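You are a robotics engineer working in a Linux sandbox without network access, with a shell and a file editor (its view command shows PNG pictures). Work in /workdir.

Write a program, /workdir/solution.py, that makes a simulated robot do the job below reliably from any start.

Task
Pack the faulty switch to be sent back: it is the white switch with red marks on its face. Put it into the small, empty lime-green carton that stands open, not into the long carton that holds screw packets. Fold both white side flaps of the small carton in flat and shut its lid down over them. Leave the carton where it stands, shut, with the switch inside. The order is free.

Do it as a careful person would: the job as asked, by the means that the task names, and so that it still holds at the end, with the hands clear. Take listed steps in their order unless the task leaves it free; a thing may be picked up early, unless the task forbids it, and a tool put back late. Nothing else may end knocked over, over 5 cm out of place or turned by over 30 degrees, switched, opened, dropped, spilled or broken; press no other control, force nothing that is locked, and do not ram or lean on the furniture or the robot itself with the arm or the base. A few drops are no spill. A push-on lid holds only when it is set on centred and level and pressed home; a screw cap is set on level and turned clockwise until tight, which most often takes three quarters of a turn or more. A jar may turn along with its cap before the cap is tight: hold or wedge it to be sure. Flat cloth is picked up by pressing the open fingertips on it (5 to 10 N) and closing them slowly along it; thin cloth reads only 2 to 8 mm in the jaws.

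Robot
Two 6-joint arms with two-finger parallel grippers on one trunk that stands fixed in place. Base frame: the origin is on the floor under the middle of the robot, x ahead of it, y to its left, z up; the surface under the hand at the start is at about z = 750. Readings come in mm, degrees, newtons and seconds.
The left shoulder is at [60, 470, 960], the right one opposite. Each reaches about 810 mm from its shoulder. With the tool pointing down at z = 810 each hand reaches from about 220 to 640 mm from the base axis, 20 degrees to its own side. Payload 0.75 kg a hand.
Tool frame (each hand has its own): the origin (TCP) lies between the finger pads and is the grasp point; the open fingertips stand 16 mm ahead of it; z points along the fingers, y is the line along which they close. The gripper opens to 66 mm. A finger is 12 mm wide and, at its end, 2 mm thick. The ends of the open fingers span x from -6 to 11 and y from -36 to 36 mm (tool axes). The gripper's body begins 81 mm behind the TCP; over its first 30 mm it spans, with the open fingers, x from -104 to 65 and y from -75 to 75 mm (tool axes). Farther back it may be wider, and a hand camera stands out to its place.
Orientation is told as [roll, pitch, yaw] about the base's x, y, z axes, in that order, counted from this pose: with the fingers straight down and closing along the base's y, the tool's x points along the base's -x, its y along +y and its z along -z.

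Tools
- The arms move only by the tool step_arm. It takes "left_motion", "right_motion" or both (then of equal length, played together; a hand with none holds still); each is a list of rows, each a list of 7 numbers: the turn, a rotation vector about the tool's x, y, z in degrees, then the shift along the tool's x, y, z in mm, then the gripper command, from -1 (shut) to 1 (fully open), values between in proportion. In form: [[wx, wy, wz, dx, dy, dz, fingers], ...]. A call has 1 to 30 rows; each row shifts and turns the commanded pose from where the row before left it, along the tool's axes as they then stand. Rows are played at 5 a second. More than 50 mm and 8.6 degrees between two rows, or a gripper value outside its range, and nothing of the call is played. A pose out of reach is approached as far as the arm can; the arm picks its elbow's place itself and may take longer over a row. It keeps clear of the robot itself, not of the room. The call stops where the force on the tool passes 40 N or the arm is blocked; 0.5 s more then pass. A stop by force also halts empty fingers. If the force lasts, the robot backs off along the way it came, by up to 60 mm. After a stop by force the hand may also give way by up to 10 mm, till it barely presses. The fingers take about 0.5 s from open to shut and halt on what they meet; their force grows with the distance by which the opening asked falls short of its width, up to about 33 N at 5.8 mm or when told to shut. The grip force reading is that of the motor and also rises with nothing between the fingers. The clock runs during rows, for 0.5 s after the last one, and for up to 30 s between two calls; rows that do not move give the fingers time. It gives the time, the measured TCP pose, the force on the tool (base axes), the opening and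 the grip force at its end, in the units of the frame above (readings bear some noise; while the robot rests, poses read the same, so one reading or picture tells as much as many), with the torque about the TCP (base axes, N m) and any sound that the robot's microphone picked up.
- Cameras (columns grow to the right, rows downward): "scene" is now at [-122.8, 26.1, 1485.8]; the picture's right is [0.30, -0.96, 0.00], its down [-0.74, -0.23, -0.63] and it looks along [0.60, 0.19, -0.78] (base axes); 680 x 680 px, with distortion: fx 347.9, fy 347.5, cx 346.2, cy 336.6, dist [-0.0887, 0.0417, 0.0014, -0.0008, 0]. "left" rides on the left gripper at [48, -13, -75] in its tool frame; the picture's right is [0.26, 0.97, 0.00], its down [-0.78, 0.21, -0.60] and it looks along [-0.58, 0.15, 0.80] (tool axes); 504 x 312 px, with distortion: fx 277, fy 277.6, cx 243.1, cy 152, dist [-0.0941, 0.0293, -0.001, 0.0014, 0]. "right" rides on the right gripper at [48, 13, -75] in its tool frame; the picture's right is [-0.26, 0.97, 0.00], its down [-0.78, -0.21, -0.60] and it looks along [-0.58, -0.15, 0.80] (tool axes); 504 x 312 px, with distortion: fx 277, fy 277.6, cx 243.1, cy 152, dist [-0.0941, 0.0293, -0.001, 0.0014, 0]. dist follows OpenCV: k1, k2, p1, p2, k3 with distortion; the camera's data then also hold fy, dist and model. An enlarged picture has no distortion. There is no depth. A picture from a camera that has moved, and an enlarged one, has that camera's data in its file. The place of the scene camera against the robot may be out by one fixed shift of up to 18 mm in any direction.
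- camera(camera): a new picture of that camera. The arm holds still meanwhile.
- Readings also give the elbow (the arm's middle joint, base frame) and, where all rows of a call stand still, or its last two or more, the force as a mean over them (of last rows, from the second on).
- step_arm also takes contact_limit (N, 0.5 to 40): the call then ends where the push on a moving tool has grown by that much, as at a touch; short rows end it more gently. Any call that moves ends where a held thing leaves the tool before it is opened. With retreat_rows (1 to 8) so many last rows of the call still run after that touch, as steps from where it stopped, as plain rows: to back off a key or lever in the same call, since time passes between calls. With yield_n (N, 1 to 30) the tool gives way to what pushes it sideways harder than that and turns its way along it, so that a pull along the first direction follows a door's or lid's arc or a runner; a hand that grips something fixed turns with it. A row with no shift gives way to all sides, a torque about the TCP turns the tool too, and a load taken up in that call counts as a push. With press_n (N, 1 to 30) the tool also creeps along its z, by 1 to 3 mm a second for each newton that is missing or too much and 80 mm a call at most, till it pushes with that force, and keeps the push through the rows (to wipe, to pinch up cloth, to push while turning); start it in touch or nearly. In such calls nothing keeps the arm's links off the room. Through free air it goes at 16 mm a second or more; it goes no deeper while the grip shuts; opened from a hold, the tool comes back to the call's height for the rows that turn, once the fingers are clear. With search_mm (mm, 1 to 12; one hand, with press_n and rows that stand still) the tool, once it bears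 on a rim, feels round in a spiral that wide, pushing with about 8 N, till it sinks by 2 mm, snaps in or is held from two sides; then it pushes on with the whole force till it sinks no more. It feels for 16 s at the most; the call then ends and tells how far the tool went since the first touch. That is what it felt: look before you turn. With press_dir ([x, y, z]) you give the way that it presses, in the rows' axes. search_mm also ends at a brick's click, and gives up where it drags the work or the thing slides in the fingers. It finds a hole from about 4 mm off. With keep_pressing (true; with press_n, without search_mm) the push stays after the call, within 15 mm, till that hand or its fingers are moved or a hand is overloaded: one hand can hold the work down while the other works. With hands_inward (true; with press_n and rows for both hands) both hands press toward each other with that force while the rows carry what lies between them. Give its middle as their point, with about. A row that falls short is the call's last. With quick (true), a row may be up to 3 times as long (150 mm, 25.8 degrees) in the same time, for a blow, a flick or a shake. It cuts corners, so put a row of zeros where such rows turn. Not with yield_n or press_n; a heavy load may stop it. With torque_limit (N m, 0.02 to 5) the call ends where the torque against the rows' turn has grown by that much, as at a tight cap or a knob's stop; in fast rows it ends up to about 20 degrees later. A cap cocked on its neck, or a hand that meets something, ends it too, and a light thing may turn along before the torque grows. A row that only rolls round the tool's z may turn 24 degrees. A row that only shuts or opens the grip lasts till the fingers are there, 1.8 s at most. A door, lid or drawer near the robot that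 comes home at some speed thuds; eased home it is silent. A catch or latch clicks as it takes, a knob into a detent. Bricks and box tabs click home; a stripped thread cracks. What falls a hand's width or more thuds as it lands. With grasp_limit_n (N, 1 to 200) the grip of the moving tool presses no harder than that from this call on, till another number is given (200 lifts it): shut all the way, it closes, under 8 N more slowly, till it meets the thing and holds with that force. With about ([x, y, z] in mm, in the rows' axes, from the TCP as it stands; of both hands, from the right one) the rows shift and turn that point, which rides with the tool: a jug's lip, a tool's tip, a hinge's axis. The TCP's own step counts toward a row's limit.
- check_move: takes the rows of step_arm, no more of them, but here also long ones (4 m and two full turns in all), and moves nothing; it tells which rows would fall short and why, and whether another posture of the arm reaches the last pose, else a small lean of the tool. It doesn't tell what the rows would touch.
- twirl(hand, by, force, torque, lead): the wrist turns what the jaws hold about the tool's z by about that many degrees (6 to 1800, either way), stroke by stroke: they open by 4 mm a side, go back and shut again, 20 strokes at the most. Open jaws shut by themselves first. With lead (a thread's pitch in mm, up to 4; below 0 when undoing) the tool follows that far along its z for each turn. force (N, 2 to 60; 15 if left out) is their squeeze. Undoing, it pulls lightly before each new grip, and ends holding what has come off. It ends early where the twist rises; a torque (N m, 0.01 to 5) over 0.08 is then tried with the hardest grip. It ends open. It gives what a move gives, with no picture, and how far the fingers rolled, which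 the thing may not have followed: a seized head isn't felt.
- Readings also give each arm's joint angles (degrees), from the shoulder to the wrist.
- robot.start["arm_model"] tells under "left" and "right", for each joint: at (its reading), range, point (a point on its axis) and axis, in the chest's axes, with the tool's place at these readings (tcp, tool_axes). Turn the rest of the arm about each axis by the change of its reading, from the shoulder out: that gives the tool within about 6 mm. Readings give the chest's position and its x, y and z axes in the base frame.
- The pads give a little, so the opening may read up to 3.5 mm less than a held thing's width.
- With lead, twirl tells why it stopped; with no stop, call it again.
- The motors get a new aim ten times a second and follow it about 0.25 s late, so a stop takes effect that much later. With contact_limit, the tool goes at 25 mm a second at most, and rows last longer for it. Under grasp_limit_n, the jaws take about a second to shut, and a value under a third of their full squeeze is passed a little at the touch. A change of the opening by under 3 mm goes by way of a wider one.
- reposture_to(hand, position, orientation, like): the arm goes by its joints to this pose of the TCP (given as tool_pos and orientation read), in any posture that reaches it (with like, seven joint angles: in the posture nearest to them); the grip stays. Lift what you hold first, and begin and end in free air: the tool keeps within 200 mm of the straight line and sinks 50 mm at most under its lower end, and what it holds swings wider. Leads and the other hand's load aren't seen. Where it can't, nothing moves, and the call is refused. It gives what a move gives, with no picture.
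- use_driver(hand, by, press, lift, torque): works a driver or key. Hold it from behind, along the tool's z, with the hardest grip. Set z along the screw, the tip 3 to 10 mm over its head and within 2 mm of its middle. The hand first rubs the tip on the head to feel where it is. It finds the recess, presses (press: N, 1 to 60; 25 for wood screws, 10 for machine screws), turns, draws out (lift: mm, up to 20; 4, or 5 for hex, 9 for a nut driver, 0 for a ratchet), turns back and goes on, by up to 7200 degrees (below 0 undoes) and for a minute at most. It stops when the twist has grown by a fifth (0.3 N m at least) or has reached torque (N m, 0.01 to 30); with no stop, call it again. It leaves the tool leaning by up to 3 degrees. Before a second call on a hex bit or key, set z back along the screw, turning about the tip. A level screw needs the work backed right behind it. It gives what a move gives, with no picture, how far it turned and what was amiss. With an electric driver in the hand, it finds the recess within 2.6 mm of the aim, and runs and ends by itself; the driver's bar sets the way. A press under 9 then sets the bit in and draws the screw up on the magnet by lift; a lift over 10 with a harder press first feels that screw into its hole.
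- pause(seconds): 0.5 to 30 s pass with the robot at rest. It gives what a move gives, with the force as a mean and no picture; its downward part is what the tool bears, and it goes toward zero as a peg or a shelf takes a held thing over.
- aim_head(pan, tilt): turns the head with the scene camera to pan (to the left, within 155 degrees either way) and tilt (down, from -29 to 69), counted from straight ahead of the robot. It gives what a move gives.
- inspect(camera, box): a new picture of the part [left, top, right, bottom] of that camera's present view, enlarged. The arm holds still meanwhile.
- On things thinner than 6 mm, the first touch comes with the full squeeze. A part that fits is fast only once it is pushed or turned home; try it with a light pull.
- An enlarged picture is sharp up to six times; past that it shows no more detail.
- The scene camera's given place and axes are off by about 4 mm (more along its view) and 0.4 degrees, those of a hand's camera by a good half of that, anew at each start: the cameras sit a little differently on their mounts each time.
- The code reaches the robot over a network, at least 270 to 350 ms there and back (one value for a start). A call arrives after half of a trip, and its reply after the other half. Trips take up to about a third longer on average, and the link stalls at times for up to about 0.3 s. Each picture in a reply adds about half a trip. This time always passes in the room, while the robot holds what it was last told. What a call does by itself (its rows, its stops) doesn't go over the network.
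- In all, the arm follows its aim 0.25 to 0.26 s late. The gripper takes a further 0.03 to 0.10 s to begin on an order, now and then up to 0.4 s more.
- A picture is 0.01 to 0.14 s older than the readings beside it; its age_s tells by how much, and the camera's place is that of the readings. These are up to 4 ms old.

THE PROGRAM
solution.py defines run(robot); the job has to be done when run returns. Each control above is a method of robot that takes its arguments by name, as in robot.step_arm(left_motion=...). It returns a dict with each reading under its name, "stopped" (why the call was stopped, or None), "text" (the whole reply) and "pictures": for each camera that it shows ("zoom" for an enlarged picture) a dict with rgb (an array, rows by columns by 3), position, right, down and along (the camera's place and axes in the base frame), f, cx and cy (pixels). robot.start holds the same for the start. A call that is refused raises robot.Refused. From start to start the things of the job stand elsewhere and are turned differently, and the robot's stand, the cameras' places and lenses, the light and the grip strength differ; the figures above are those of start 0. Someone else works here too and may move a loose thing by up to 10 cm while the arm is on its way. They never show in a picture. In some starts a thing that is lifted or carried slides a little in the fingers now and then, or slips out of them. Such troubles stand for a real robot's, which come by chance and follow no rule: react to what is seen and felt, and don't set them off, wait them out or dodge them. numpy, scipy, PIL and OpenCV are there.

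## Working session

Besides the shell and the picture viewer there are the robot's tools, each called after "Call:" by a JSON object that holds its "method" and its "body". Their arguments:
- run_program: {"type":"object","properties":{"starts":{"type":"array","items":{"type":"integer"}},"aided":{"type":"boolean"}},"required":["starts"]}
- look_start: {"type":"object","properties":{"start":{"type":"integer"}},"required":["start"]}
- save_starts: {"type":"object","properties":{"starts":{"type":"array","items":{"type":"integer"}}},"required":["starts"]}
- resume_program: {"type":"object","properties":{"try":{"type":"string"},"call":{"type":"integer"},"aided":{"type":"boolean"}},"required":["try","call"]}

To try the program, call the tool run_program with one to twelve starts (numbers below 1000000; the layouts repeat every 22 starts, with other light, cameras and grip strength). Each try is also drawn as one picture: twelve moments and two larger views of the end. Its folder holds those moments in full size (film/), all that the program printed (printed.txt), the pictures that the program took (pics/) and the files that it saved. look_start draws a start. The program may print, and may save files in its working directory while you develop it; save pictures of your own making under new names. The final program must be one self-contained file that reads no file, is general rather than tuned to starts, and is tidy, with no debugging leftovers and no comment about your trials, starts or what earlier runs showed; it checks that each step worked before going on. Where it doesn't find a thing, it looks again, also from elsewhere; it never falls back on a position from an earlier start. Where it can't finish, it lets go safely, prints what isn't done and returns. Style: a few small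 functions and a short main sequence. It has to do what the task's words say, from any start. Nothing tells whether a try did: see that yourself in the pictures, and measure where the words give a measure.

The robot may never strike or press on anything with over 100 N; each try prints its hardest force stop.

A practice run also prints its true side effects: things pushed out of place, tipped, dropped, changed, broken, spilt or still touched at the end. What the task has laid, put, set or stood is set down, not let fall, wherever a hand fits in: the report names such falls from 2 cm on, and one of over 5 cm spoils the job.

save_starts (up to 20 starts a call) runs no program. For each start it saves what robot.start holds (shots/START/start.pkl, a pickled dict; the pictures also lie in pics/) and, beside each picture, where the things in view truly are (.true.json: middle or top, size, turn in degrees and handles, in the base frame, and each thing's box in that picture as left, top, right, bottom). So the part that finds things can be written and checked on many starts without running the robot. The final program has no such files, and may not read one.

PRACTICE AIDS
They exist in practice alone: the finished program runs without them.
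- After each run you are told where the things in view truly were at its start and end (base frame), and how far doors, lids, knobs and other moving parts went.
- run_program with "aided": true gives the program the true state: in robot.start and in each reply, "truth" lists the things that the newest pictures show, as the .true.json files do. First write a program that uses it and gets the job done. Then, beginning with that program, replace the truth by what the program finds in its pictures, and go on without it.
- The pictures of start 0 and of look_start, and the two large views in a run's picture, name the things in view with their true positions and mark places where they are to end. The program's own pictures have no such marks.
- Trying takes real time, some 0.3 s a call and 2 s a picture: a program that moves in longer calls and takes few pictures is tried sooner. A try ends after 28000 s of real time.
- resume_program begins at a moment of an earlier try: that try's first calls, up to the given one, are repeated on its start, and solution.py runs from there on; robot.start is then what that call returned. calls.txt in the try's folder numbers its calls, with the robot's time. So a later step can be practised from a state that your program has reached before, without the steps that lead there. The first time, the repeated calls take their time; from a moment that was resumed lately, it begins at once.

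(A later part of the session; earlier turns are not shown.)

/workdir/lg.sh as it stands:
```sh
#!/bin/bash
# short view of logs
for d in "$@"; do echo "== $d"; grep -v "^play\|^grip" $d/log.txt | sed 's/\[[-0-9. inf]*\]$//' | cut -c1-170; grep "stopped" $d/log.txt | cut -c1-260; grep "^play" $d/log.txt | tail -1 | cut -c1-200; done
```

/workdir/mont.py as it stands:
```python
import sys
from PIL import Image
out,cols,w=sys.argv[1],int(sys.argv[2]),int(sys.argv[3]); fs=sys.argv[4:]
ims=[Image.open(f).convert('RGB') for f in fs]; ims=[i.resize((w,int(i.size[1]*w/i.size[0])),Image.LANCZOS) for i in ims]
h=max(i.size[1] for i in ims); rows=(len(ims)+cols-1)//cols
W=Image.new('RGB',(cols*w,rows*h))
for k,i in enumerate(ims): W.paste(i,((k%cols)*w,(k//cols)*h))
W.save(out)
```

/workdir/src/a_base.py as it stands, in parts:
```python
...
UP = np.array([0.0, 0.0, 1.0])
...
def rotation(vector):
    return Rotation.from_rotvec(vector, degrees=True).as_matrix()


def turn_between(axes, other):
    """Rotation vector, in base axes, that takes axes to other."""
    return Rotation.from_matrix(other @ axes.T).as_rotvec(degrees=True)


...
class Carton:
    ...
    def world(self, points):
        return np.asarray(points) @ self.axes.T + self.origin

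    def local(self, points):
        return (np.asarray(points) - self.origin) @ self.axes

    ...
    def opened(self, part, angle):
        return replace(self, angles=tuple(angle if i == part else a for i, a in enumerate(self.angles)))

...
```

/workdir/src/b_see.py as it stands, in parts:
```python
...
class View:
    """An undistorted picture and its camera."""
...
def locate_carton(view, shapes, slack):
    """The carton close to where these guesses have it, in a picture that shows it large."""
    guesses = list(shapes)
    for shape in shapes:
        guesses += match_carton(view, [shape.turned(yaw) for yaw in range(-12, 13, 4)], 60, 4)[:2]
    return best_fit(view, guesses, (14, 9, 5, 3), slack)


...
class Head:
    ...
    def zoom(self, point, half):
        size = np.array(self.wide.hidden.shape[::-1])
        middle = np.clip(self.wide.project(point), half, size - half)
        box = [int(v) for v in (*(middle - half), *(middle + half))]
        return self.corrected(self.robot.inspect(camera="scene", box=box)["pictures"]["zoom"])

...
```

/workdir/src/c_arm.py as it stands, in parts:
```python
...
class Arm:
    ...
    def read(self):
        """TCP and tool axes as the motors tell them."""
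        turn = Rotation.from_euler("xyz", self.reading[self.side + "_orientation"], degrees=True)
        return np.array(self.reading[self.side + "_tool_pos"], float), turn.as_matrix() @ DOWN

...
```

```bash
cd /workdir; grep -E "^fit|sight |trouble|press<fold|stopped|short" runs/013_start46/log.txt | sed 's/ sw .*//; s/\[[-0-9. inf]*\]$//; s/stopped in row.*measured one/STOP/' | cut -c1-170 | head -90; ./lg.sh runs/013_start42
```

```text
fit 1 222.5 [ 365.5 -104.   761.3] -75.8 [129.8 129.7 130.6] 
fit 2 184.0 [ 369.4 -106.5  754.3] -75.4 [130.8 129.9 130.5] 
play r 15.4 travel<sight [ 272 -220 1011    0    0   50] err [-0.   1.1  1.1] Fz -3.7 gap 66.0   T [360 -111 782] -75 0 
fit 3 125.0 [ 353.2 -110.7  754.3] -74.5 [130.3 131.1 131.3] 
sight right [0. 0. 0.] [11.5  7.5 -4.5] 
play l 23.7 travel<sight [ 299   26 1016    1    0  -62] err [0.3 0.6 6. ] Fz -10.3 gap 66.0   T [360 -111 782] -75 0 
fit 4 130.5 [ 352.8 -128.1  754.3] -75.6 [131.3 130.5 130.8] 
sight left [0. 0. 0.] [17.  12.9  0.7] 
play r 58.3 play<press [ 265 -476  746    0    0  -31] err  Fz 3.5 gap 46.0 STOP  T [360 -111 782] -75 0 
trouble the right arm was STOP
fit 5 173.5 [ 369.  -106.7  750. ] -75.5 [130.7 129.8 130.7] 
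play r 93.7 play<press [ 264 -476  746    0    0  -31] err  Fz 3.1 gap 46.0 STOP  T [360 -111 782] -75 0 
trouble the right arm was STOP
fit 6 171.0 [ 369.  -106.6  750. ] -75.5 [130.7 129.9 130.7] 
play r 123.3 play<press [ 264 -478  746    0    0  -31] err  Fz 3.2 gap 46.2 STOP  T [360 -111 782] -75 0 
trouble the right arm was STOP
fit 7 175.0 [ 369.  -106.6  750. ] -75.5 [130.7 129.8 130.6] 
fit 8 132.5 [ 369.  -106.7  749.9] -75.5 [130.7 129.8 131.3] 
fit 9 175.0 [ 369.  -106.7  750. ] -75.6 [130.8 129.7 130.8] 
fit 10 174.0 [ 369.1 -106.7  750. ] -75.5 [130.8 129.8 130.9] 
play r 217.0 travel<sight [ 270 -222 1009    0   -1   50] err [-2.  -1.  -0.9] Fz -6.3 gap 65.6   T [360 -111 782] -75 0 
fit 11 117.0 [ 370.8 -106.5  748.4] -75.6 [130.3 131.1 130.7] 
sight right [11.5  7.5 -4.5] [ 1.2 -0.9  2.4] 
play r 241.2 press<fold [361 -59 820   0   0 105] err [-0.3 -2.3 -0.8] Fz 3.3 gap 0.0   T [360 -111 782] -75 0 
play r 242.3 press<fold [364 -59 818   1   0 104] err [ 2.1 -2.4 -0.1] Fz 2.4 gap 0.0   T [360 -111 782] -75 0 
play r 243.4 press<fold [363 -59 817   0   0 104] err [ 1.9 -1.4  1.4] Fz 3.7 gap 0.0   T [360 -111 782] -75 0 
play r 244.5 press<fold [363 -57 815   0   0 105] err [1.9 0.5 1.2] Fz 4.1 gap 0.0   T [360 -111 782] -75 0 
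play r 245.6 press<fold [363 -57 813   0   0 104] err [1.8 0.5 2.2] Fz 4.7 gap 0.0   T [360 -111 782] -75 0 
play r 246.6 press<fold [364 -57 812   0   0 104] err [2.  0.5 3.2] Fz 12.8 gap 0.0  thud T [360 -111 782] -75 0 
play r 247.7 press<fold [364 -56 812   0   0 104] err [2.2 0.7 5.6] Fz 14.8 gap 0.0   T [360 -111 782] -75 0 
play r 248.9 press<fold [364 -56 812   1   0 104] err [0.3 0.2 0. ] Fz 9.5 gap 0.0   T [360 -111 782] -75 0 
fit 12 209.0 [ 369.  -106.1  750.1] -75.4 [  0.7 130.7 129.6] 
fit 13 204.0 [ 369.  -106.   750.2] -75.5 [  0.  130.6 129.7] 
play r 266.3 travel<sight [ 269 -218 1010    0    0   50] err [-2.7  1.9  0. ] Fz -4.7 gap 66.0   T [360 -111 782] -75 0 
fit 14 139.5 [ 370.6 -107.2  749.1] -75.6 [ -1.  131.5 130.5] 
sight right [12.1  7.  -3.3] [ 0.5 -1.5  0.6] 
play r 290.9 press<fold [ 386 -154  820    0    0  -75] err [ 0.1 -0.4 -0.6] Fz 2.2 gap 0.0   T [360 -111 782] -75 0 
play r 292.1 press<fold [ 387 -154  817    0    0  -75] err [ 0.9 -0.7 -1.6] Fz 3.1 gap 0.0   T [360 -111 782] -75 0 
play r 293.2 press<fold [ 386 -155  814    0    0  -75] err [ 0.2 -1.5 -1.9] Fz 3.7 gap 0.0   T [360 -111 782] -75 0 
play r 294.3 press<fold [ 387 -154  814    0    0  -75] err [ 0.5 -1.3  0.1] Fz 3.6 gap 0.0   T [360 -111 782] -75 0 
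play r 295.4 press<fold [ 386 -154  812    0    0  -75] err [ 0.  -1.4  0.5] Fz 11.9 gap 0.0  thud T [360 -111 782] -75 0 
play r 296.6 press<fold [ 388 -153  812    0    0  -75] err [2.  0.4 3.1] Fz 5.2 gap 0.0   T [362 -109 782] -75 0 
play r 297.7 press<fold [ 389 -152  812    1    0  -75] err [2.8 1.3 5.7] Fz 14.6 gap 0.0   T [363 -108 782] -75 0 
play r 298.8 press<fold [ 389 -152  812    1    0  -75] err [-0.1  0.1  0. ] Fz 8.2 gap 0.0   T [363 -108 782] -75 0 
fit 15 216.5 [ 370.7 -104.1  750.2] -75.4 [  0.    0.4 130.1] 
fit 16 224.0 [ 370.8 -104.1  750.2] -75.4 [ -0.    0.3 130.1] 
play r 313.3 travel<sight [ 273 -218 1009    0    0   50] err [-0.3  0.6 -1.1] Fz -5.2 gap 66.0   T [362 -109 782] -75 0 
fit 17 185.5 [ 369.4 -106.2  751.8] -75.3 [ -0.5   0.1 129.5] 
sight right [12.3  6.2 -3. ] [-3.3  0.7 -4.3] 
play r 342.6 press<fold [ 329 -115  825    1    0   15] err [0.8 0.2 1.9] Fz 4.9 gap 0.0   T [319 -119 782] -78 0 
play r 343.8 press<fold [ 330 -117  820    0    0   14] err [ 2.5 -1.4  0.2] Fz 4.4 gap 0.0   T [319 -119 782] -78 0 
play r 344.9 press<fold [ 327 -117  817    0    0   14] err [-0.3 -1.4 -0.9] Fz 5.4 gap 0.0   T [319 -119 782] -78 0 
play r 345.9 press<fold [ 327 -117  816    0    0   14] err [-0.6 -1.5  0.7] Fz 4.2 gap 0.0   T [319 -119 782] -78 0 
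play r 347.1 press<fold [ 327 -117  814    0    0   14] err [-0.4 -1.3  1.7] Fz 7.2 gap 0.0   T [319 -119 782] -78 0 
play r 348.1 press<fold [ 327 -116  814    0    0   14] err [-0.3 -0.9  3.6] Fz 5.6 gap 0.0   T [319 -119 782] -78 0 
play r 349.2 press<fold [ 328 -115  813    0    0   14] err [ 0.5 -0.   5.5] Fz 11.0 gap 0.0   T [320 -118 782] -78 0 
play r 350.3 press<fold [ 328 -115  813    0    0   14] err [ 0.2  0.1 -0.2] Fz 5.3 gap 0.0   T [320 -118 782] -78 0 
fit 18 114.5 [ 328.7 -113.1  750. ] -78.1 [-0.2  0.3 11.6] 
trouble the lid does not lie flat
fit 19 108.5 [ 328.7 -113.1  750. ] -78.0 [ 1.3  2.8 18. ] 
play r 366.1 travel<sight [ 238 -235 1010    0    0   53] err [-0.8 -2.1 -0.3] Fz -4.3 gap 66.0   T [320 -118 782] -78 0 
fit 20 92.5 [ 328.8 -112.7  752.2] -77.7 [ 1.3  2.8 15.2] 
sight right [10.7  6.6 -5.1] [0.5 4.9 0.5] 
play r 391.2 press<fold [ 286 -123  823    0    0   12] err [ 0.7 -1.  -0.3] Fz 6.4 gap 0.0   T [320 -118 782] -78 0 
play r 392.4 press<fold [ 285 -124  819    0    0   12] err [ 0.1 -1.4 -1.1] Fz 5.8 gap 0.0   T [320 -118 782] -78 0 
play r 393.5 press<fold [ 287 -123  817    0    0   12] err [ 1.6 -0.7 -0.7] Fz 3.0 gap 0.0   T [320 -118 782] -78 0 
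play r 394.6 press<fold [ 286 -123  814    0    0   12] err [ 1.1 -0.8 -1.4] Fz 2.8 gap 0.0   T [320 -118 782] -78 0 
play r 395.6 press<fold [ 286 -122  814    0    0   12] err [1.2 0.5 0.7] Fz 8.3 gap 0.0   T [320 -118 782] -78 0 
play r 396.7 press<fold [ 286 -122  813    0    0   12] err [1.2 0.4 2.9] Fz 15.6 gap 0.0   T [320 -118 782] -78 0 
play r 397.8 press<fold [ 287 -122  813    0    0   12] err [1.6 0.7 5.3] Fz 17.7 gap 0.0   T [320 -118 782] -78 0 
play r 398.9 press<fold [ 287 -122  813    1    0   12] err [ 0.4 -0.2 -0.1] Fz 11.4 gap 0.0   T [320 -118 782] -78 0 
fit 21 108.0 [ 328.4 -114.8  750. ] -78.1 [ 1.   2.8 11.7] 
trouble the lid does not lie flat
fit 22 105.5 [ 328.5 -114.9  750. ] -78.1 [ 0.8  2.8 11.7] 
play r 413.4 travel<sight [ 235 -235 1009    0    0   53] err [-3.2 -0.5 -1. ] Fz -4.7 gap 66.0   T [320 -120 782] -78 0 
fit 23 72.0 [ 328.  -114.5  751.3] -78.0 [ 0.8  2.8 10.8] 
sight right [10.9  9.1 -4.9] [-4.1  1.4 -2.2] 
play r 435.8 press<fold [ 285 -126  822    0   -1   12] err [-0.1 -2.4 -1.3] Fz 0.7 gap 0.0   T [320 -120 782] -78 0 
play r 436.9 press<fold [ 287 -126  821    0    0   12] err [ 1.8 -2.   0.2] Fz 4.0 gap 0.0   T [320 -120 782] -78 0 
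play r 438.0 press<fold [ 285 -125  818    0    0   12] err [ 0.3 -0.9  0.2] Fz 5.1 gap 0.0   T [320 -120 782] -78 0 
play r 439.1 press<fold [ 287 -125  816    1    0   11] err [ 1.6 -1.2  1.1] Fz 4.1 gap 0.0   T [320 -120 782] -78 0 
play r 440.2 press<fold [ 287 -125  815    1    0   11] err [ 2.1 -0.9  1.7] Fz 5.0 gap 0.0   T [320 -120 782] -78 0 
play r 441.3 press<fold [ 287 -124  812    1    0   11] err [ 2.4 -0.3  1.9] Fz 6.8 gap 0.0   T [320 -120 782] -78 0 
play r 442.4 press<fold [ 287 -124  812    1    0   11] err [ 2.4 -0.2  4.2] Fz 11.2 gap 0.0   T [320 -120 782] -78 0 
play r 443.4 press<fold [ 288 -124  812    1    0   12] err [2.6 0.  6.6] Fz 17.9 gap 0.0   T [320 -119 782] -78 0 
play r 444.5 press<fold [ 288 -124  812    1    0   12] err [0.1 0.4 0.1] Fz 10.1 gap 0.0   T [320 -119 782] -78 0 
fit 24 115.5 [ 328.6 -114.5  750. ] -78.2 [ 0.5  2.8 11.7] 
trouble the lid does not lie flat
== runs/013_start42
fit 1 297.5 [331.7  40.7 763.8] 112.2 [130.4 130.3 129.7] 
fit 2 242.5 [330.8  38.9 764. ] 112.0 [129.4 130.8 129.9] 
fit 3 51.0 [356.5  51.5 747.8] 109.8 [129.8 133.1 126.4] 
sight right [0. 0. 0.] [-32.7 -10.7   0.7] 
fit 4 214.0 [340.5  56.2 742. ] 111.5 [129.5 131.7 131.3] 
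sight left [0. 0. 0.] [-10.7  -9.3   4.3] 
routes (np.float64(54.2), 'right', array([ 367., -173.,  754.,    5.,   19.,   77.]), array([340.,  16., 763.,   0.,   0.,  22.]))
spot [ 345.8 -176.1  748.4] -104.9
spot [ 345.3 -175.1  750.4] -104.5
fit 5 232.5 [330.5  38.9 750. ] 112.0 [129.7 130.8 130.3] 
spot [346.9  11.6 750. ] -154.9
fit 6 218.0 [331.5  40.2 750.1] 112.1 [129.5 130.9 130.4] 
fit 7 235.0 [331.5  40.2 750. ] 112.1 [129.7 130.8 130.4] 
fit 8 118.5 [328.   36.1 753.8] 110.5 [131.1 131.3 131.1] 
sight right [-32.7 -10.7   0.7] [20.5  0.1 -2.2] 
trouble the carton has been moved
fit 9 225.5 [331.5  40.3 750. ] 112.1 [129.8 130.8 130.4] 
fit 10 114.5 [329.2  37.1 752.4] 110.5 [131.3 131.  131.5] 
sight right [-32.7 -10.7   0.7] [21.1 -0.3  0. ] 
fit 11 243.0 [332.7  42.8 750. ] 112.3 [  0.5 130.8 130.6] 
fit 12 247.5 [332.7  42.8 750. ] 112.3 [  0.3 130.9 130.6] 
fit 13 193.5 [333.6  41.8 749.3] 112.3 [ -0.2 130.9 129.9] 
sight left [-10.7  -9.3   4.3] [ 0.6 -2.3  2.7] 
fit 14 280.0 [332.   43.3 750.4] 112.3 [  0.5   0.7 131. ] 
fit 15 280.0 [332.   43.3 750.5] 112.3 [  0.5   0.8 131. ] 
fit 16 211.5 [331.   42.5 750.9] 112.1 [ -0.1   1.  130.7] 
sight left [-10.4 -10.5   5.7] [-6.  -5.5 -0.2] 
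fit 17 99.5 [335.8  42.2 750.1] 111.4 [-4.2  0.8 -0.7] 
play l 241.9 travel<park [ 346  468 1061    1   -1    0] err [-3.6 -1.4  1. ] Fz -7.6 gap 0.0   T [346 53 782] 112 0 [0 0 -0] sw [377 24 760] 27 0
```

```bash
cd /workdir && L=runs/013_start46/log.txt; awk '$3>50 && $3<60' $L | cut -c1-130; awk '$3>150 && $3<175' $L | cut -c1-130;  awk '$3>314 && $3<343 && $1=="play"' $L | sed 's/ sw .*//' | cut -c1-170; python3 mont.py /tmp/m.png 3 500 runs/013_start46/fit18.png runs/013_start46/fit20.png runs/013_start46/fit17.png runs/013_start42/fit03.png runs/013_start42/fit08.png runs/013_start42/fit17.png
```

```text
play r 50.1 pick_up<pack_switch [ 265 -476  768    0    0  -31] err [1.2 1.  0. ] Fz 5.5 gap 46.0   T [360 -111 782] -75 0 [130 13
play r 51.6 pick_up<pack_switch [ 266 -477  754    0    0  -31] err [2.1 0.2 1.1] Fz 8.0 gap 46.0   T [360 -111 782] -75 0 [130 13
play r 52.7 press<pick_up [ 265 -476  754    0    0  -31] err [1.6 0.3 1. ] Fz 6.8 gap 46.0   T [360 -111 782] -75 0 [130 130 130.
play r 53.8 press<pick_up [ 266 -476  751    0    0  -31] err [2.1 0.6 0.9] Fz 7.6 gap 46.0   T [360 -111 782] -75 0 [130 130 130.
play r 54.8 press<pick_up [ 265 -477  749    0    0  -31] err [ 1.6 -0.1  0.9] Fz 8.0 gap 46.0   T [360 -111 782] -75 0 [130 130 1
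play r 55.9 press<pick_up [ 265 -476  746    0    0  -31] err [1.3 0.9 0.6] Fz 9.6 gap 46.0   T [360 -111 782] -75 0 [130 130 130.
play r 57.0 press<pick_up [ 265 -476  746    0    0  -31] err [1.4 0.6 2.9] Fz 25.9 gap 46.0   T [360 -111 782] -75 0 [130 130 130
play r 58.3 play<press [ 265 -476  746    0    0  -31] err  Fz 3.5 gap 46.0 stopped in row 1 (right hand): the force on the tool p
fit 5 173.5 [ 369.  -106.7  750. ] -75.5 [130.7 129.8 130.7] [172. 174. 174.]
fit 6 171.0 [ 369.  -106.6  750. ] -75.5 [130.7 129.9 130.7] [170. 171. 170.]
play r 150.6 pick_up<pack_switch [ 263 -478  768    0    0  -31] err [-0.5 -0.8 -0.2] Fz -11.0 gap 46.0   T [360 -111 782] -75 0 [
play r 152.1 pick_up<pack_switch [ 264 -477  753    0    0  -31] err [0.6 0.1 0. ] Fz 7.4 gap 46.0   T [360 -111 782] -75 0 [130 1
play r 153.2 press<pick_up [ 264 -477  752    0    0  -31] err [-0.2  0.5 -0.6] Fz 7.3 gap 46.0   T [360 -111 782] -75 0 [130 130 
play r 154.3 press<pick_up [ 264 -477  749    0    0  -31] err [-0.2  0.2 -0.8] Fz 8.0 gap 46.0   T [360 -111 782] -75 0 [130 130 
play r 155.4 press<pick_up [ 263 -476  747    0    0  -31] err [-0.5  0.6 -0.6] Fz 8.0 gap 46.0   T [360 -111 782] -75 0 [130 130 
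play r 156.5 press<pick_up [ 263 -477  746    0    0  -31] err [-0.5  0.3  0.5] Fz 22.5 gap 46.2   T [360 -111 782] -75 0 [130 130
play r 157.5 press<pick_up [ 264 -477  745    0    0  -31] err [-0.3  0.1  2.8] Fz 38.9 gap 46.6   T [360 -111 782] -75 0 [130 130
play r 159.1 press<pick_up [ 263 -477  746    0    0  -31] err [-0.4  0.2  5.5] Fz 18.5 gap 46.2   T [360 -111 782] -75 0 [130 130
play r 160.2 press<pick_up [ 262 -477  746    0    0  -31] err [-1.7  0.2  0.2] Fz -11.3 gap 46.0   T [360 -111 782] -75 0 [130 13
grip r 162.1 pick_up<pack_switch [ 263 -477  747    0    0  -31] err  Fz -4.5 gap 23.6   T [360 -111 782] -75 0 [130 130 130.2] sw
play r 165.4 rise<travel [ 264 -479  974    1    0  -31] err [ 0.5 -1.1  4. ] Fz -8.6 gap 23.6   T [360 -111 782] -75 0 [130 130 1
play r 171.1 travel<carry [ 340 -209  974    1   -1  133] err [-0.8 -0.5  2.7] Fz -7.0 gap 23.6   T [360 -111 782] -75 0 [130 130 
play r 174.1 travel<carry [ 370 -106  969    0   -1  195] err [ 0.5  0.4 -1.3] Fz -5.9 gap 23.6   T [360 -111 782] -75 0 [130 130 
fit 10 174.0 [ 369.1 -106.7  750. ] -75.5 [130.8 129.8 130.9] [170.  35.  32.  32.  64. 174. 168. 171.  35.  35.  31.  32.  32.  3
play r 317.7 travel<fold [542 -65 922   9  12  15] err [ 3.2 -3.2 -2.2] Fz -5.9 gap 0.0   T [362 -109 782] -75 0 [-0 -0 130.9]
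play r 319.0 travel<fold [541 -64 922   9  12  15] err [ 2.2 -1.5 -2. ] Fz 5.0 gap 0.0   T [362 -109 782] -75 0 [-0 -0 130.9]
play r 320.3 travel<fold [539 -63 920   9  12  15] err [ 0.  -0.7 -4.1] Fz 4.6 gap 0.0   T [362 -109 782] -75 0 [-0 -0 130.9]
play r 321.6 travel<fold [539 -63 918   9  12  15] err [-0.5 -0.3 -6.2] Fz 4.8 gap 0.0   T [362 -109 782] -75 0 [-0 -0 130.9]
play r 323.3 fold<persist [544 -53 871   9  12  15] err [-1.2 -0.8 -3.2] Fz 5.9 gap 0.0   T [362 -109 782] -75 0 [-0 -0 130.9]
play r 325.2 fold<persist [514 -66 879   3   7  15] err [-1.5 -3.  -4.9] Fz 0.1 gap 0.0   T [348 -111 782] -76 0 [-0 -0 129.5]
play r 327.1 fold<persist [488 -72 909  -1   4  14] err [-0.8 -1.   4.9] Fz -7.3 gap 0.0   T [340 -113 782] -77 0 [-0 -0 123.1]
play r 329.0 fold<persist [461 -79 913  -5   0  15] err [ 1.   0.9 -3.2] Fz 1.3 gap 0.0   T [321 -118 782] -77 0 [-0 -0 119.4]
play r 330.9 fold<persist [433 -87 922  -7  -2  15] err [ 2.2  0.9 -0. ] Fz 4.9 gap 0.0   T [319 -119 782] -78 0 [-0 -0 105.7]
play r 332.8 fold<persist [402 -95 926  -5  -1  15] err [0.4 1.6 8.9] Fz 7.6 gap 0.0   T [319 -119 782] -78 0 [-0 -0 90.4]
play r 334.6 fold<persist [ 373 -105  899   -5   -2   14] err [-0.2 -2.  -4. ] Fz 0.2 gap 0.0   T [319 -119 782] -78 0 [-0 -0 71.9]
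play r 336.6 fold<persist [ 351 -112  880   -3   -1   14] err [ 0.5 -2.4 -0.8] Fz 0.2 gap 0.0   T [319 -119 782] -78 0 [-0 -0 52.8]
play r 338.4 fold<persist [ 335 -115  855   -1    0   14] err [ 0.7 -1.4  1.2] Fz -1.5 gap 0.0   T [319 -119 782] -78 0 [-0 -0 31.8]
play r 340.0 fold<persist [ 332 -116  838   -1    0   15] err [ 2.3 -1.   3. ] Fz 6.1 gap 0.0   T [319 -119 782] -78 0 [-0 -0 19.1]
play r 341.5 fold<persist [ 329 -116  826    0    0   15] err [ 1.3 -1.1  1. ] Fz 6.5 gap 0.0   T [319 -119 782] -78 0 [-0 -0 10]
play r 342.6 press<fold [ 329 -115  825    1    0   15] err [0.8 0.2 1.9] Fz 4.9 gap 0.0   T [319 -119 782] -78 0 [-0 -0 8.8]
```

View /tmp/m.png

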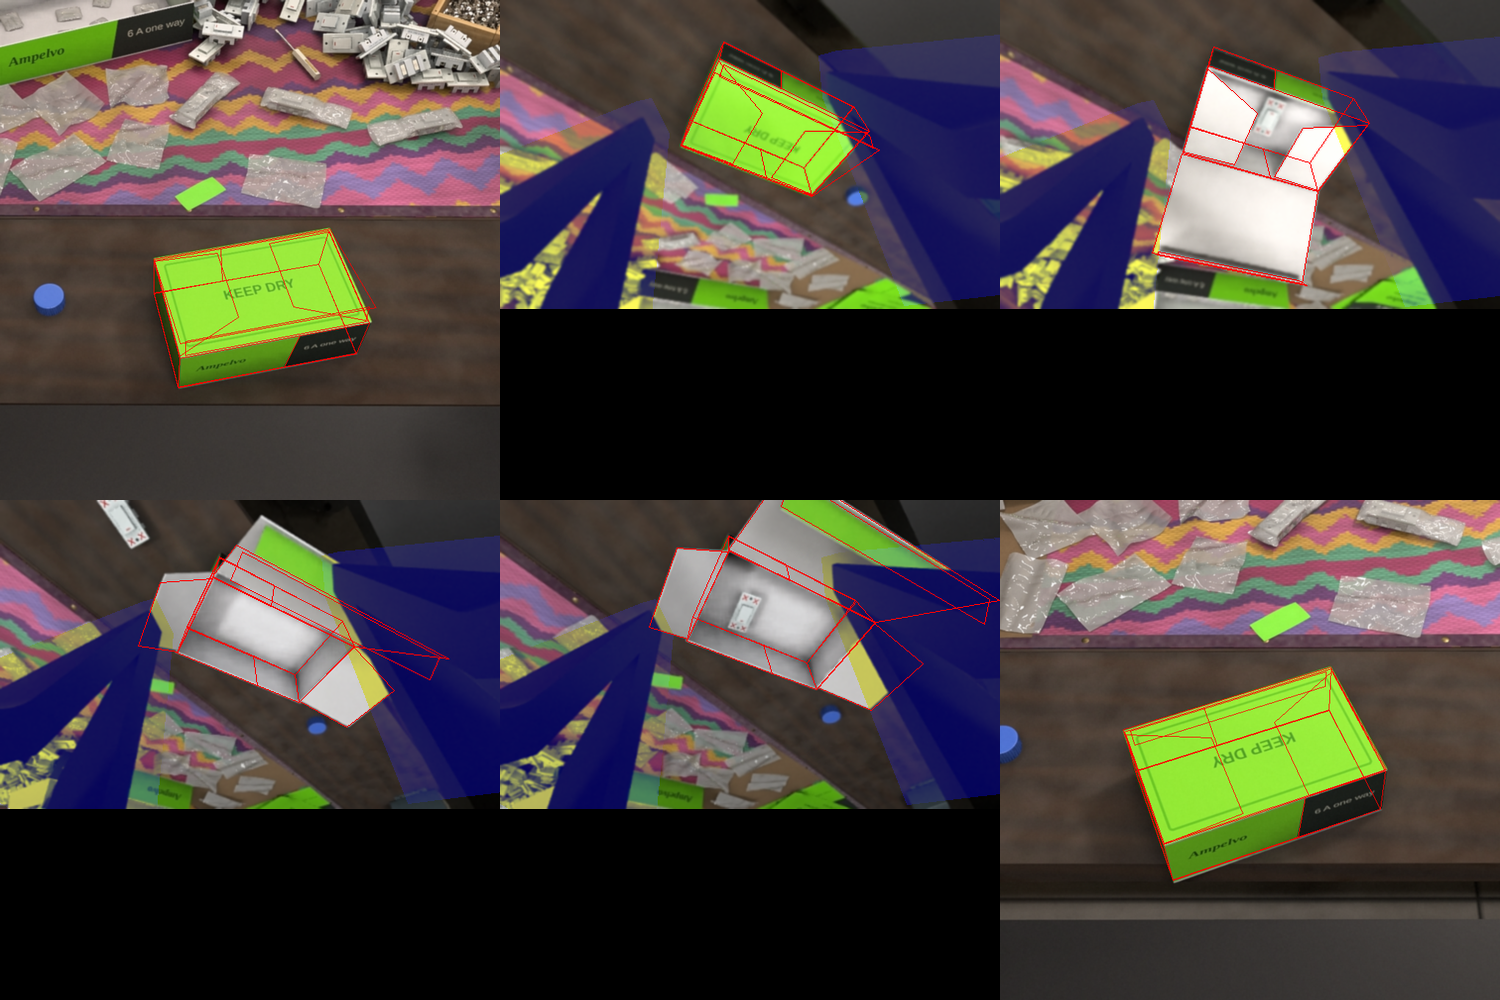

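```bash
cd /workdir && cat t3.py; grep -E "^fit (18|21|24)" runs/013_start46/log.txt; ls runs/013_start46/pics | grep png | tail -12; ls exp; python3 -c "
import cv2,glob
f=sorted(glob.glob('runs/013_start46/pics/*zoom.png'))[-1]
im=cv2.imread(f); print(im.shape); h=im.shape[0]
a=cv2.resize(im[int(h*.42):int(h*.82),int(h*.25):int(h*.8)],None,fx=2,fy=2,interpolation=cv2.INTER_CUBIC)
im=cv2.imread('runs/013_start46/fit24.png')
b=cv2.resize(im[int(h*.42):int(h*.82),int(h*.25):int(h*.8)],None,fx=2,fy=2,interpolation=cv2.INTER_CUBIC)
cv2.imwrite('/tmp/m.png',cv2.hconcat([a,b]))"
```

```text
import pickle,json,time,sys
from PIL import Image
exec(open('src/a_base.py').read()+open('src/b_see.py').read())
np.set_printoptions(precision=1,suppress=True,linewidth=200)
def note(k,v,s,c,al): print(np.round(al),end=' ')
def pic(p):
    d=json.load(open(p+'.json')); d['rgb']=np.array(Image.open(p+'.png').convert('RGB')); return d
for p,o,yaw,dz,ang,part in (('runs/010_start6/pics/171_zoom',[284,108],-100.7,2.4,(0,130,130),1),('runs/010_start8/pics/226_zoom',[381,122.5],115.5,9.8,(130,130,130),0),('runs/010_start21/pics/128_zoom',[308,-93],70,8,(0,0,130),2),('runs/009_start1/pics/112_zoom',[357.3,56.8],-76.4,7.8,(0,0,130),2),('runs/009_start1/pics/085_zoom',[357.3,56.8],-76.4,7.8,(0,0,130),2),('runs/009_start1/pics/085_zoom',[357.3,56.8],-76.4,7.8,(0,130,130),1),('runs/009_start1/pics/065_zoom',[357.3,56.8],-76.4,7.8,(0,130,130),1),('runs/008_start7/pics/111_zoom',[333,-30],31,18.2,(0,0,130),2),('runs/008_start7/pics/088_zoom',[331,-27],31,18.2,(0,130,130),1),('runs/008_start7/pics/066_zoom',[331,-27],31,18.2,(130,130,130),0)):
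    v=View(pic(p)); v.position[2]-=dz; t=time.time()
    c=Carton(np.r_[o,750],rotation(yaw*UP),ang)
    s=locate_carton(v,[c]+[c.opened(part,a) for a in (0,25,60,100,160)],(.3,.1,5))
    print('\n  ',p[5:],s.origin,round(bearing(s.axes[:,0]),1),np.array(s.angles),round(time.time()-t,1))
fit 18 114.5 [ 328.7 -113.1  750. ] -78.1 [-0.2  0.3 11.6] [-170. -170. -153. -274. -190. -174.   94.   94.   94.   94.  114.  111. -276. -280. -228. -273. -246. -212.]
fit 21 108.0 [ 328.4 -114.8  750. ] -78.1 [ 1.   2.8 11.7] [  70.   70.  104.  -58.  -32.   15.   70.   69.   70.   69.  -81.  108. -286. -306. -260. -272. -260. -240.]
fit 24 115.5 [ 328.6 -114.5  750. ] -78.2 [ 0.5  2.8 11.7] [  72.   72.  108.  -17.   -6.   28.   72.   69.   72.   69. -108.  116. -274. -288. -266. -252. -250. -258.]
161_zoom.png
163_right.png
188_zoom.png
189_zoom.png
191_right.png
219_zoom.png
220_zoom.png
223_right.png
249_zoom.png
250_zoom.png
252_right.png
277_zoom.png
e1.py
e2.py
e3.py
e4.py
lib0.py
(680, 680, 3)
```

View /tmp/m.png

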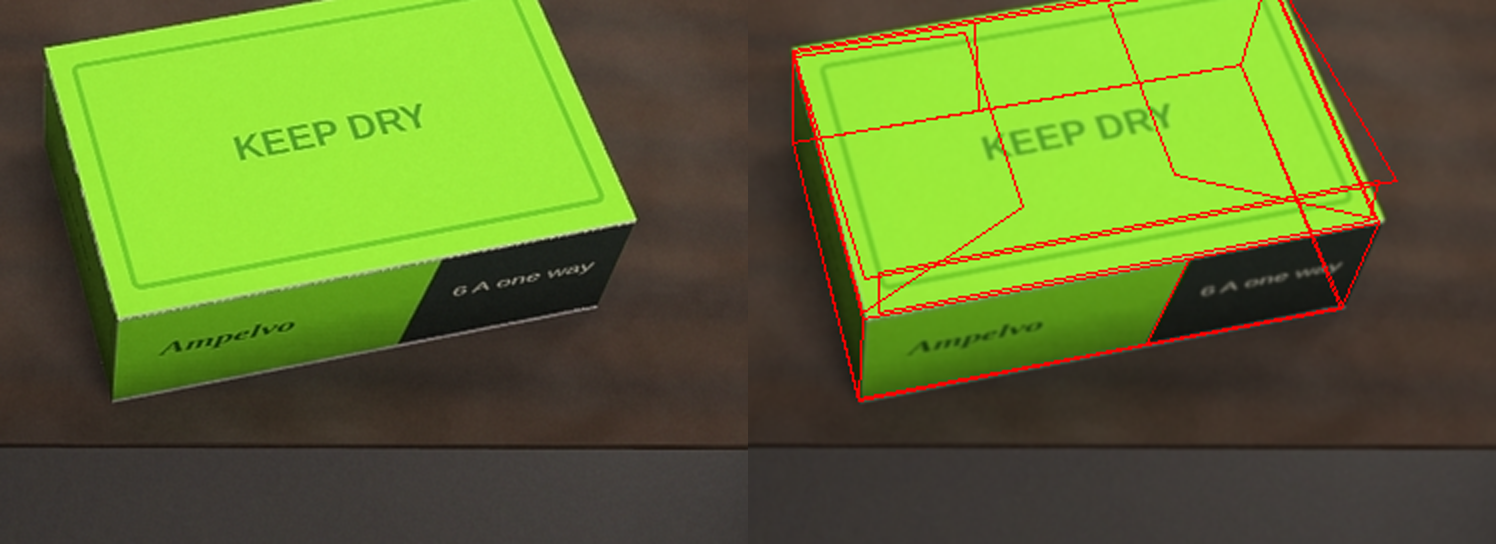

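```bash
cd /workdir && ls runs/013_start46 | grep -v "^fit" ; ls runs/013_start46/pics | head -8; cat runs/013_start46/pics/163_right.json; head -c 1500 runs/013_start46/calls.txt; echo; grep -n "camera\|inspect" runs/013_start46/calls.txt | tail -5 | cut -c1-200; cat t1.py
```

```text
calls.txt
film
film.png
log.txt
pics
printed.txt
solution.py
000_left.json
000_left.png
000_right.json
000_right.png
000_scene.json
000_scene.png
005_scene.json
005_scene.png
{"position": [217.2, -255.2, 1105.4], "right": [-0.587, 0.8095, 0.0106], "down": [0.6504, 0.4639, 0.6014], "along": [0.4819, 0.3599, -0.7988], "f": 277.0, "cx": 243.1, "cy": 152.0, "fy": 277.6, "dist": [-0.0941, 0.0293, -0.001, 0.0014, 0], "model": "radial", "age_s": 0.045}1 1.9 s step_arm
2 6.1 s step_arm
3 7.8 s aim_head
4 8.2 s camera
5 8.8 s camera
6 11.8 s inspect
7 15.4 s step_arm
8 15.8 s camera
9 19.4 s step_arm
10 23.7 s step_arm
11 24.1 s camera
12 29.8 s step_arm
13 30.2 s inspect
14 30.9 s inspect
15 44.5 s step_arm
16 44.9 s camera
17 46.6 s step_arm
18 48.0 s step_arm
19 48.4 s camera
20 50.1 s step_arm
21 51.6 s step_arm
22 52.7 s step_arm
23 53.8 s step_arm
24 54.8 s step_arm
25 55.9 s step_arm
26 57.0 s step_arm
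27 58.3 s step_arm
28 61.7 s step_arm
29 63.8 s step_arm
30 64.2 s inspect
31 65.4 s inspect
32 66.0 s inspect
33 78.5 s step_arm
34 79.0 s camera
35 80.7 s step_arm
36 81.1 s camera
37 82.8 s step_arm
38 84.0 s step_arm
39 85.3 s step_arm
40 86.8 s step_arm
41 88.0 s step_arm
42 89.1 s step_arm
43 90.1 s step_arm
44 91.2 s step_arm
45 92.3 s step_arm
46 93.7 s step_arm
47 97.0 s step_arm
48 99.1 s step_arm
49 99.6 s inspect
50 100.8 s inspect
51 101.4 s inspect
52 111.9 s step_arm
53 112.3 s camera
54 114.0 s step_arm
55 114.3 s camera
56 116.0 s step_arm
57 117.5 s step_arm
58 118.5 s step_arm
59 119.6 s step_arm
60 120.7 s step_arm
61 121.8 s step_arm
62 123.3 s step_arm
63 126.7 s step_arm
64 128.8 s step_arm
65 129.2 s inspect
66 130.2 s inspect
67 130.9 s inspect
68 144.0 s step_arm
69 144.3 s camera
70 146.0 s step_arm
71 146.4 s camera
72 148.1 s step_arm
73 149.4 s step_arm
74 150.6 s step_arm
75 152.1 s step_arm
76 153.2 s step_arm
77 154.3 s step_arm
78 155.4 s step_arm
79 156.5 s step_arm
80 157.5 s step_arm
191:191 366.5 s camera
215:215 405.7 s inspect
216:216 408.4 s inspect
218:218 413.8 s camera
241:241 451.2 s inspect
import pickle,json,time,sys
exec(open('src/a_base.py').read()+open('src/b_see.py').read())
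np.set_printoptions(precision=1,suppress=True,linewidth=200)
def note(k,v,s,c,al): print(np.round(al).astype(int) if np.isfinite(al).all() else al,end=' ')
for s in map(int,sys.argv[1:]):
    d=pickle.load(open(f'shots/{s}/start.pkl','rb')); g={x['name']:x for x in json.load(open(f'shots/{s}/pics/000_scene.true.json'))['things']}
    c=g['small lime carton']; v=View(d['pictures']['scene']); t=time.time()
    h=Head.__new__(Head); h.look=lambda:v
    f=h.search_carton([Carton(np.zeros(3),np.eye(3))])
    print(s,*([(f.origin-c['centre'])[:2],round(wrap(bearing(f.axes[:,0])-c['yaw']),1)] if f else [None]),round(time.time()-t,1))
```

```bash
cd /workdir && cat > mkreg.py <<'EOF'
import glob,json,re,pickle,sys,cv2,numpy as np
from PIL import Image
cases=[]
num=lambda s:[float(x) for x in re.findall(r'-?\d+\.?\d*',s)]
for d in sorted(glob.glob('runs/01[1-9]_*')+glob.glob('runs/0[2-9]?_*')):
    pics={p:cv2.resize(cv2.imread(p),(64,64),interpolation=cv2.INTER_AREA).astype(float) for p in sorted(glob.glob(d+'/pics/*.png'))}
    truth=None; head=None; dz=0
    for line in open(d+'/log.txt'):
        m=re.search(r'T \[(.*?)\] (\S+) \S+ \[(.*?)\]',line)
        if m and 'None' not in m.group(0): truth=(num(m.group(1)),float(m.group(2)),num(m.group(3)))
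        m=re.match(r'fit (\d+) (\S+) \[(.*?)\] (\S+) \[(.*?)\]',line)
        if not m: continue
        k=int(m.group(1)); im=cv2.imread(f'{d}/fit{k:02d}.png')
        if im is None: continue
        res=(num(m.group(3)),float(m.group(4)),num(m.group(5)))
        sm=cv2.resize(im,(64,64),interpolation=cv2.INTER_AREA).astype(float); hand=im.shape[0]<400
        p=min((p for p in pics if ('left' in p or 'right' in p)==hand),key=lambda p:abs(pics[p]-sm)[...,1:].mean())
        if 'scene' in p or k==1: head=res; continue
        pic=json.load(open(p[:-3]+'json')); pic['rgb']=np.array(Image.open(p).convert('RGB'))
        if k==2: dz=res[0][2]-750; res[0][2]=750
        hidden=cv2.morphologyEx(cv2.morphologyEx((im[...,0]==90).astype(np.uint8),cv2.MORPH_OPEN,np.ones((5,5))),cv2.MORPH_CLOSE,np.ones((7,7))) if hand else None
        if k>2: cases.append(dict(name=f'{d[5:]} {k} {p.split("/")[-1][:-4]}',pic=pic,hidden=hidden,head=head,res=res,truth=truth,dz=dz,hand=hand,support=float(m.group(2))))
        if not hand: head=res
pickle.dump(cases,open('/tmp/cases.pkl','wb')); print(len(cases),sum(c['hand'] for c in cases))
EOF
python3 mkreg.py
cat > reg.py <<'EOF'
import pickle,sys,time
exec(open('src/a_base.py').read()+open('src/b_see.py').read())
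np.set_printoptions(precision=0,suppress=True,linewidth=200)
LAST={}
def note(k,v,s,c,al): LAST.update(s=s,al=al)
mode=sys.argv[1]; pat=sys.argv[2] if len(sys.argv)>2 else ''
mk=lambda r:Carton(np.r_[r[0][:2],750],rotation(r[1]*UP),tuple(r[2]))
for c in pickle.load(open('/tmp/cases.pkl','rb')):
    if c['hand']!=(mode=='hand') or not re.search(pat,c['name']) if (re:=__import__('re')) else 0: continue
    v=View(c['pic']); g=mk(c['head']); t=time.time()
    if c['hand']:
        v.hidden=c['hidden']; s=locate_carton(v,[g],(15,2,1.5))
        tip=v.position+v.axes@[0,-10,100]
        print(c['name'],round(LAST['s'],2),(g.world(s.local(tip))-tip,turn_between(s.axes,g.axes)) if s else None,np.round(sorted(LAST['al'])[::-1][:4],2).tolist(),round(time.time()-t,1),flush=True)
    else:
        v.position[2]-=c['dz']; T=c['truth'][2]
        if len(T)<3 or (T[0]>100 and T[1]>100 and c['head'][2][0]>100 and mode!='all'): continue
        part=2 if T[2]<100 else 1 if T[1]<100 else 0
        g=replace(mk(c['res']),angles=tuple(T)).opened(part,0)
        s=locate_carton(v,[g]+[g.opened(part,a) for a in (0,25,60,100,160)],(.3,.1,5))
        print(c['name'],round(LAST['s'],2),T,np.array(s.angles) if s else None,np.round(np.reshape(LAST['al'][6:],(6,2)).max(1),2).tolist(),round(time.time()-t,1),flush=True)
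EOF
python3 reg.py hand > /tmp/h0.txt & python3 reg.py head > /tmp/z0.txt; wait; sed 's/array//g' /tmp/h0.txt | cut -c5-130
```

```text
Traceback (most recent call last):
  File "/workdir/mkreg.py", line 8, in <module>
    for line in open(d+'/log.txt'):
                ~~~~^^^^^^^^^^^^^^
FileNotFoundError: [Errno 2] No such file or directory: 'runs/011_start6/log.txt'
Traceback (most recent call last):
  File "/workdir/reg.py", line 8, in <module>
    for c in pickle.load(open('/tmp/cases.pkl','rb')):
                         ~~~~^^^^^^^^^^^^^^^^^^^^^^^
FileNotFoundError: [Errno 2] No such file or directory: '/tmp/cases.pkl'
Traceback (most recent call last):
  File "/workdir/reg.py", line 8, in <module>
    for c in pickle.load(open('/tmp/cases.pkl','rb')):
                         ~~~~^^^^^^^^^^^^^^^^^^^^^^^
FileNotFoundError: [Errno 2] No such file or directory: '/tmp/cases.pkl'
```

```bash
cd /workdir && sed -i "s/01\[1-9\]_/01[2-9]_/" mkreg.py && python3 mkreg.py && (python3 reg.py hand > /tmp/h0.txt & python3 reg.py head > /tmp/z0.txt; wait; sed 's/array//g' /tmp/h0.txt | cut -c5-130)
```

```text
170 60
start28 3 010_right 103.5 (([ 3., -5.,  1.]), ([-3., -2.,  1.])) [103.5, 103.0, 88.5] 0.3
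start28 4 014_left 162.5 (([ 8., -7., -5.]), ([-1., -2., -2.])) [162.5, 162.5, 108.5] 0.2
start28 8 063_left 151.5 (([ 8., -7., -5.]), ([-1., -2., -2.])) [151.5, 151.5, 151.5] 0.2
start28 11 093_left 188.5 (([  7., -11.,  -4.]), ([-0., -2., -1.])) [188.5, 184.5, 182.5] 0.3
start28 14 123_left 207.5 (([  4., -12.,  -6.]), ([-0., -3., -1.])) [207.5, 207.5, 207.5] 0.2
start30 3 010_right 142.5 (([-4.,  5.,  0.]), ([-2.,  1., -2.])) [142.5, 137.0, 135.0] 0.3
start30 4 014_left 217.5 (([-0., 18.,  4.]), ([1., 1., 2.])) [217.5, 216.5, 211.5] 0.2
start30 10 106_left 170.5 (([ 1., 18.,  4.]), ([1., 2., 1.])) [170.5, 169.5, 169.5] 0.3
start30 13 133_left 194.0 (([ 0., 17.,  4.]), ([1., 1., 2.])) [194.0, 182.0, 182.0] 0.3
start30 16 155_left 213.0 (([-8., 12.,  1.]), ([ 2., -1.,  2.])) [213.0, 212.0, 210.5] 0.3
start31 3 009_right 174.0 (([ 6.,  1., -4.]), ([-2., -1., -2.])) [174.0, 163.5, 163.5] 0.2
start31 4 013_left 119.5 (([-3.,  3., -1.]), ([ 2., -0., -1.])) [119.5, 113.0, -28.5] 0.3
start35 3 010_right 118.5 (([13.,  3.,  5.]), ([ 1., -1.,  0.])) [118.5, 114.5, 114.5] 0.3
start35 4 014_left 146.0 (([14., -7.,  9.]), ([-1., -1., -1.])) [146.0, 142.5, 142.5] 0.3
start35 6 032_right 135.5 (([12.,  4.,  6.]), ([ 1., -1., -0.])) [135.5, 135.5, -6.0] 0.2
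start35 12 096_right 163.5 (([8., 7., 4.]), ([ 1., -2., -0.])) [163.5, 162.5, 161.0] 0.3
start35 15 123_right 204.0 (([9., 7., 2.]), ([ 1., -2., -0.])) [204.0, 203.5, 165.5] 0.3
start36 3 009_right 161.0 (([15., 10.,  4.]), ([ 1., -1.,  2.])) [161.0, 161.0, 161.0] 0.2
start36 4 013_left 76.5 (([ 9., -6., -3.]), ([ 0., -2.,  3.])) [76.5, 75.5, 69.5] 0.3
start36 10 109_left 110.5 (([12., -4.,  0.]), ([-1., -0.,  3.])) [110.5, 104.0, 104.0] 0.3
start36 13 133_left 153.5 (([  7., -14.,  -2.]), ([ 2., -2.,  4.])) [153.5, 135.0, 126.0] 0.3
start36 16 161_left 171.0 (([ 10., -10.,   0.]), ([ 0., -1.,  4.])) [171.0, 166.0, 162.5] 0.3
start38 3 010_right 88.5 (([21., -4., -3.]), ([ 1., -1., -2.])) [88.5, 87.0, -48.5] 0.3
start38 4 014_left 136.0 (([ 10., -10.,   6.]), ([-2.,  1., -0.])) [136.0, 132.0, 125.0] 0.2
start38 10 109_left 153.0 (([ 11., -10.,   5.]), ([-2.,  1., -0.])) [153.0, 150.0, 150.0] 0.2
start38 13 134_left 125.0 (([  9., -16.,   8.]), ([-1.,  1.,  0.])) [125.0, 124.0, 124.0] 0.2
start38 16 160_left 142.5 (([  9., -17.,   8.]), ([-1.,  1.,  0.])) [142.5, 142.5, 139.5] 0.3
start40 3 010_right 146.5 (([ 4., -4., -6.]), ([1., 0., 3.])) [146.5, 145.5, 144.0] 0.2
start40 4 014_left 155.5 (([  5., -12.,  -3.]), ([-1., -1.,  1.])) [155.5, 148.0, 144.5] 0.3
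start40 10 112_left 94.5 (([  6., -10.,  -6.]), ([-1., -2.,  0.])) [94.5, 64.5, 9.0] 0.3
start40 13 142_left 132.5 (([  5., -10.,  -6.]), ([-1., -2.,  0.])) [132.5, 131.0, 130.0] 0.3
start40 16 169_left 207.5 (([  2., -17.,  -2.]), ([ 0., -2.,  1.])) [207.5, 204.5, 188.0] 0.3
start42 3 010_right 64.5 (([-17.,  -4.,   9.]), ([-3.,  0.,  3.])) [64.5, 46.0, -70.5] 0.3
start42 4 014_left 214.0 (([-11.,  -9.,   4.]), ([-2.,  0.,  1.])) [214.0, 214.0, 211.5] 0.3
start42 8 064_right 43.5 (([-32., -14.,  24.]), ([-2., -1.,  3.])) [43.5, 38.5, 33.0] 0.3
start42 10 069_right 89.5 (([-15.,  -4.,   5.]), ([-2.,  0.,  3.])) [89.5, 36.5, -101.5] 0.3
start42 13 095_left 197.5 (([-12., -10.,   4.]), ([-2., -0.,  0.])) [197.5, 195.5, 195.5] 0.2
start42 16 120_left 214.0 (([-16., -16.,   6.]), ([-0., -1.,  1.])) [214.0, 209.0, 182.0] 0.3
start44 3 010_right 211.0 (([-0., 14.,  3.]), ([ 1.,  1., -1.])) [211.0, 206.5, 205.5] 0.2
start44 4 014_left 137.5 (([-2., 13., -5.]), ([-0., -0., -2.])) [137.5, 137.5, 137.0] 0.2
start44 8 071_left 161.5 (([-3., 13., -3.]), ([-0.,  0., -2.])) [161.5, 53.0, 49.5] 0.3
start44 11 104_left 176.0 (([-2., 12.,  3.]), ([-0.,  1., -2.])) [176.0, 172.5, 158.0] 0.3
start44 14 133_left 171.0 (([-3., 14., -4.]), ([-1.,  0., -2.])) [171.0, 170.0, 75.0] 0.2
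start46 3 010_right 126.0 (([11.,  8., -4.]), ([-1., -1., -1.])) [126.0, 122.5, 121.5] 0.3
start46 4 014_left 142.0 (([17., 12.,  2.]), ([2., 0., 0.])) [142.0, 141.0, -104.5] 0.3
start46 11 134_right 123.0 (([13.,  6., -2.]), ([-0., -0., -1.])) [123.0, 121.5, 115.5] 0.3
start46 14 163_right 140.0 (([13.,  6., -2.]), ([ 0.,  0., -1.])) [140.0, 139.0, 137.0] 0.3
start46 17 191_right 187.0 (([ 9.,  7., -7.]), ([ 0., -1., -1.])) [187.0, 185.5, 183.5] 0.3
start46 20 223_right 84.5 (([ 9., 17., -4.]), ([-2., -1., -2.])) [84.5, 79.0, 78.0] 0.2
start46 23 252_right 61.5 (([ 7., 10., -7.]), ([-1., -1., -1.])) [61.5, 60.0, 57.5] 0.2
start48 3 010_right 123.0 (([ 7., 11.,  1.]), ([-1., -1., -0.])) [123.0, 122.0, 122.0] 0.2
start48 4 014_left 195.0 (([2., 8., 0.]), ([ 1., -1., -1.])) [195.0, 195.0, 195.0] 0.3
start48 8 061_left 207.0 (([ 1.,  8., -0.]), ([ 1., -1., -1.])) [207.0, 206.0, 206.0] 0.3
start48 11 090_right 137.0 (([ 7., 11.,  2.]), ([-2., -1., -0.])) [137.0, 136.0, 136.0] 0.2
start48 14 119_left 205.5 (([ 3.,  9., -0.]), ([ 0., -1., -1.])) [205.5, 205.5, 205.0] 0.3
start53 3 010_right 170.0 (([-0., -6., -2.]), ([-2., -1., -3.])) [170.0, 169.0, -162.5] 0.3
start53 4 014_left 115.5 (([-0., -2., -4.]), ([ 2., -1., -1.])) [115.5, -37.5, -42.0] 0.3
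start53 8 071_left 125.0 (([-0., -2., -5.]), ([ 2., -1., -1.])) [125.0, 124.0, 122.5] 0.3
start53 11 100_left 134.5 (([-0., -4., -2.]), ([ 3., -1., -2.])) [134.5, 134.5, 134.5] 0.3
start53 14 128_left 154.5 (([ 3., -3., -2.]), ([ 3., -0., -2.])) [154.5, 154.5, 153.5] 0.3
```

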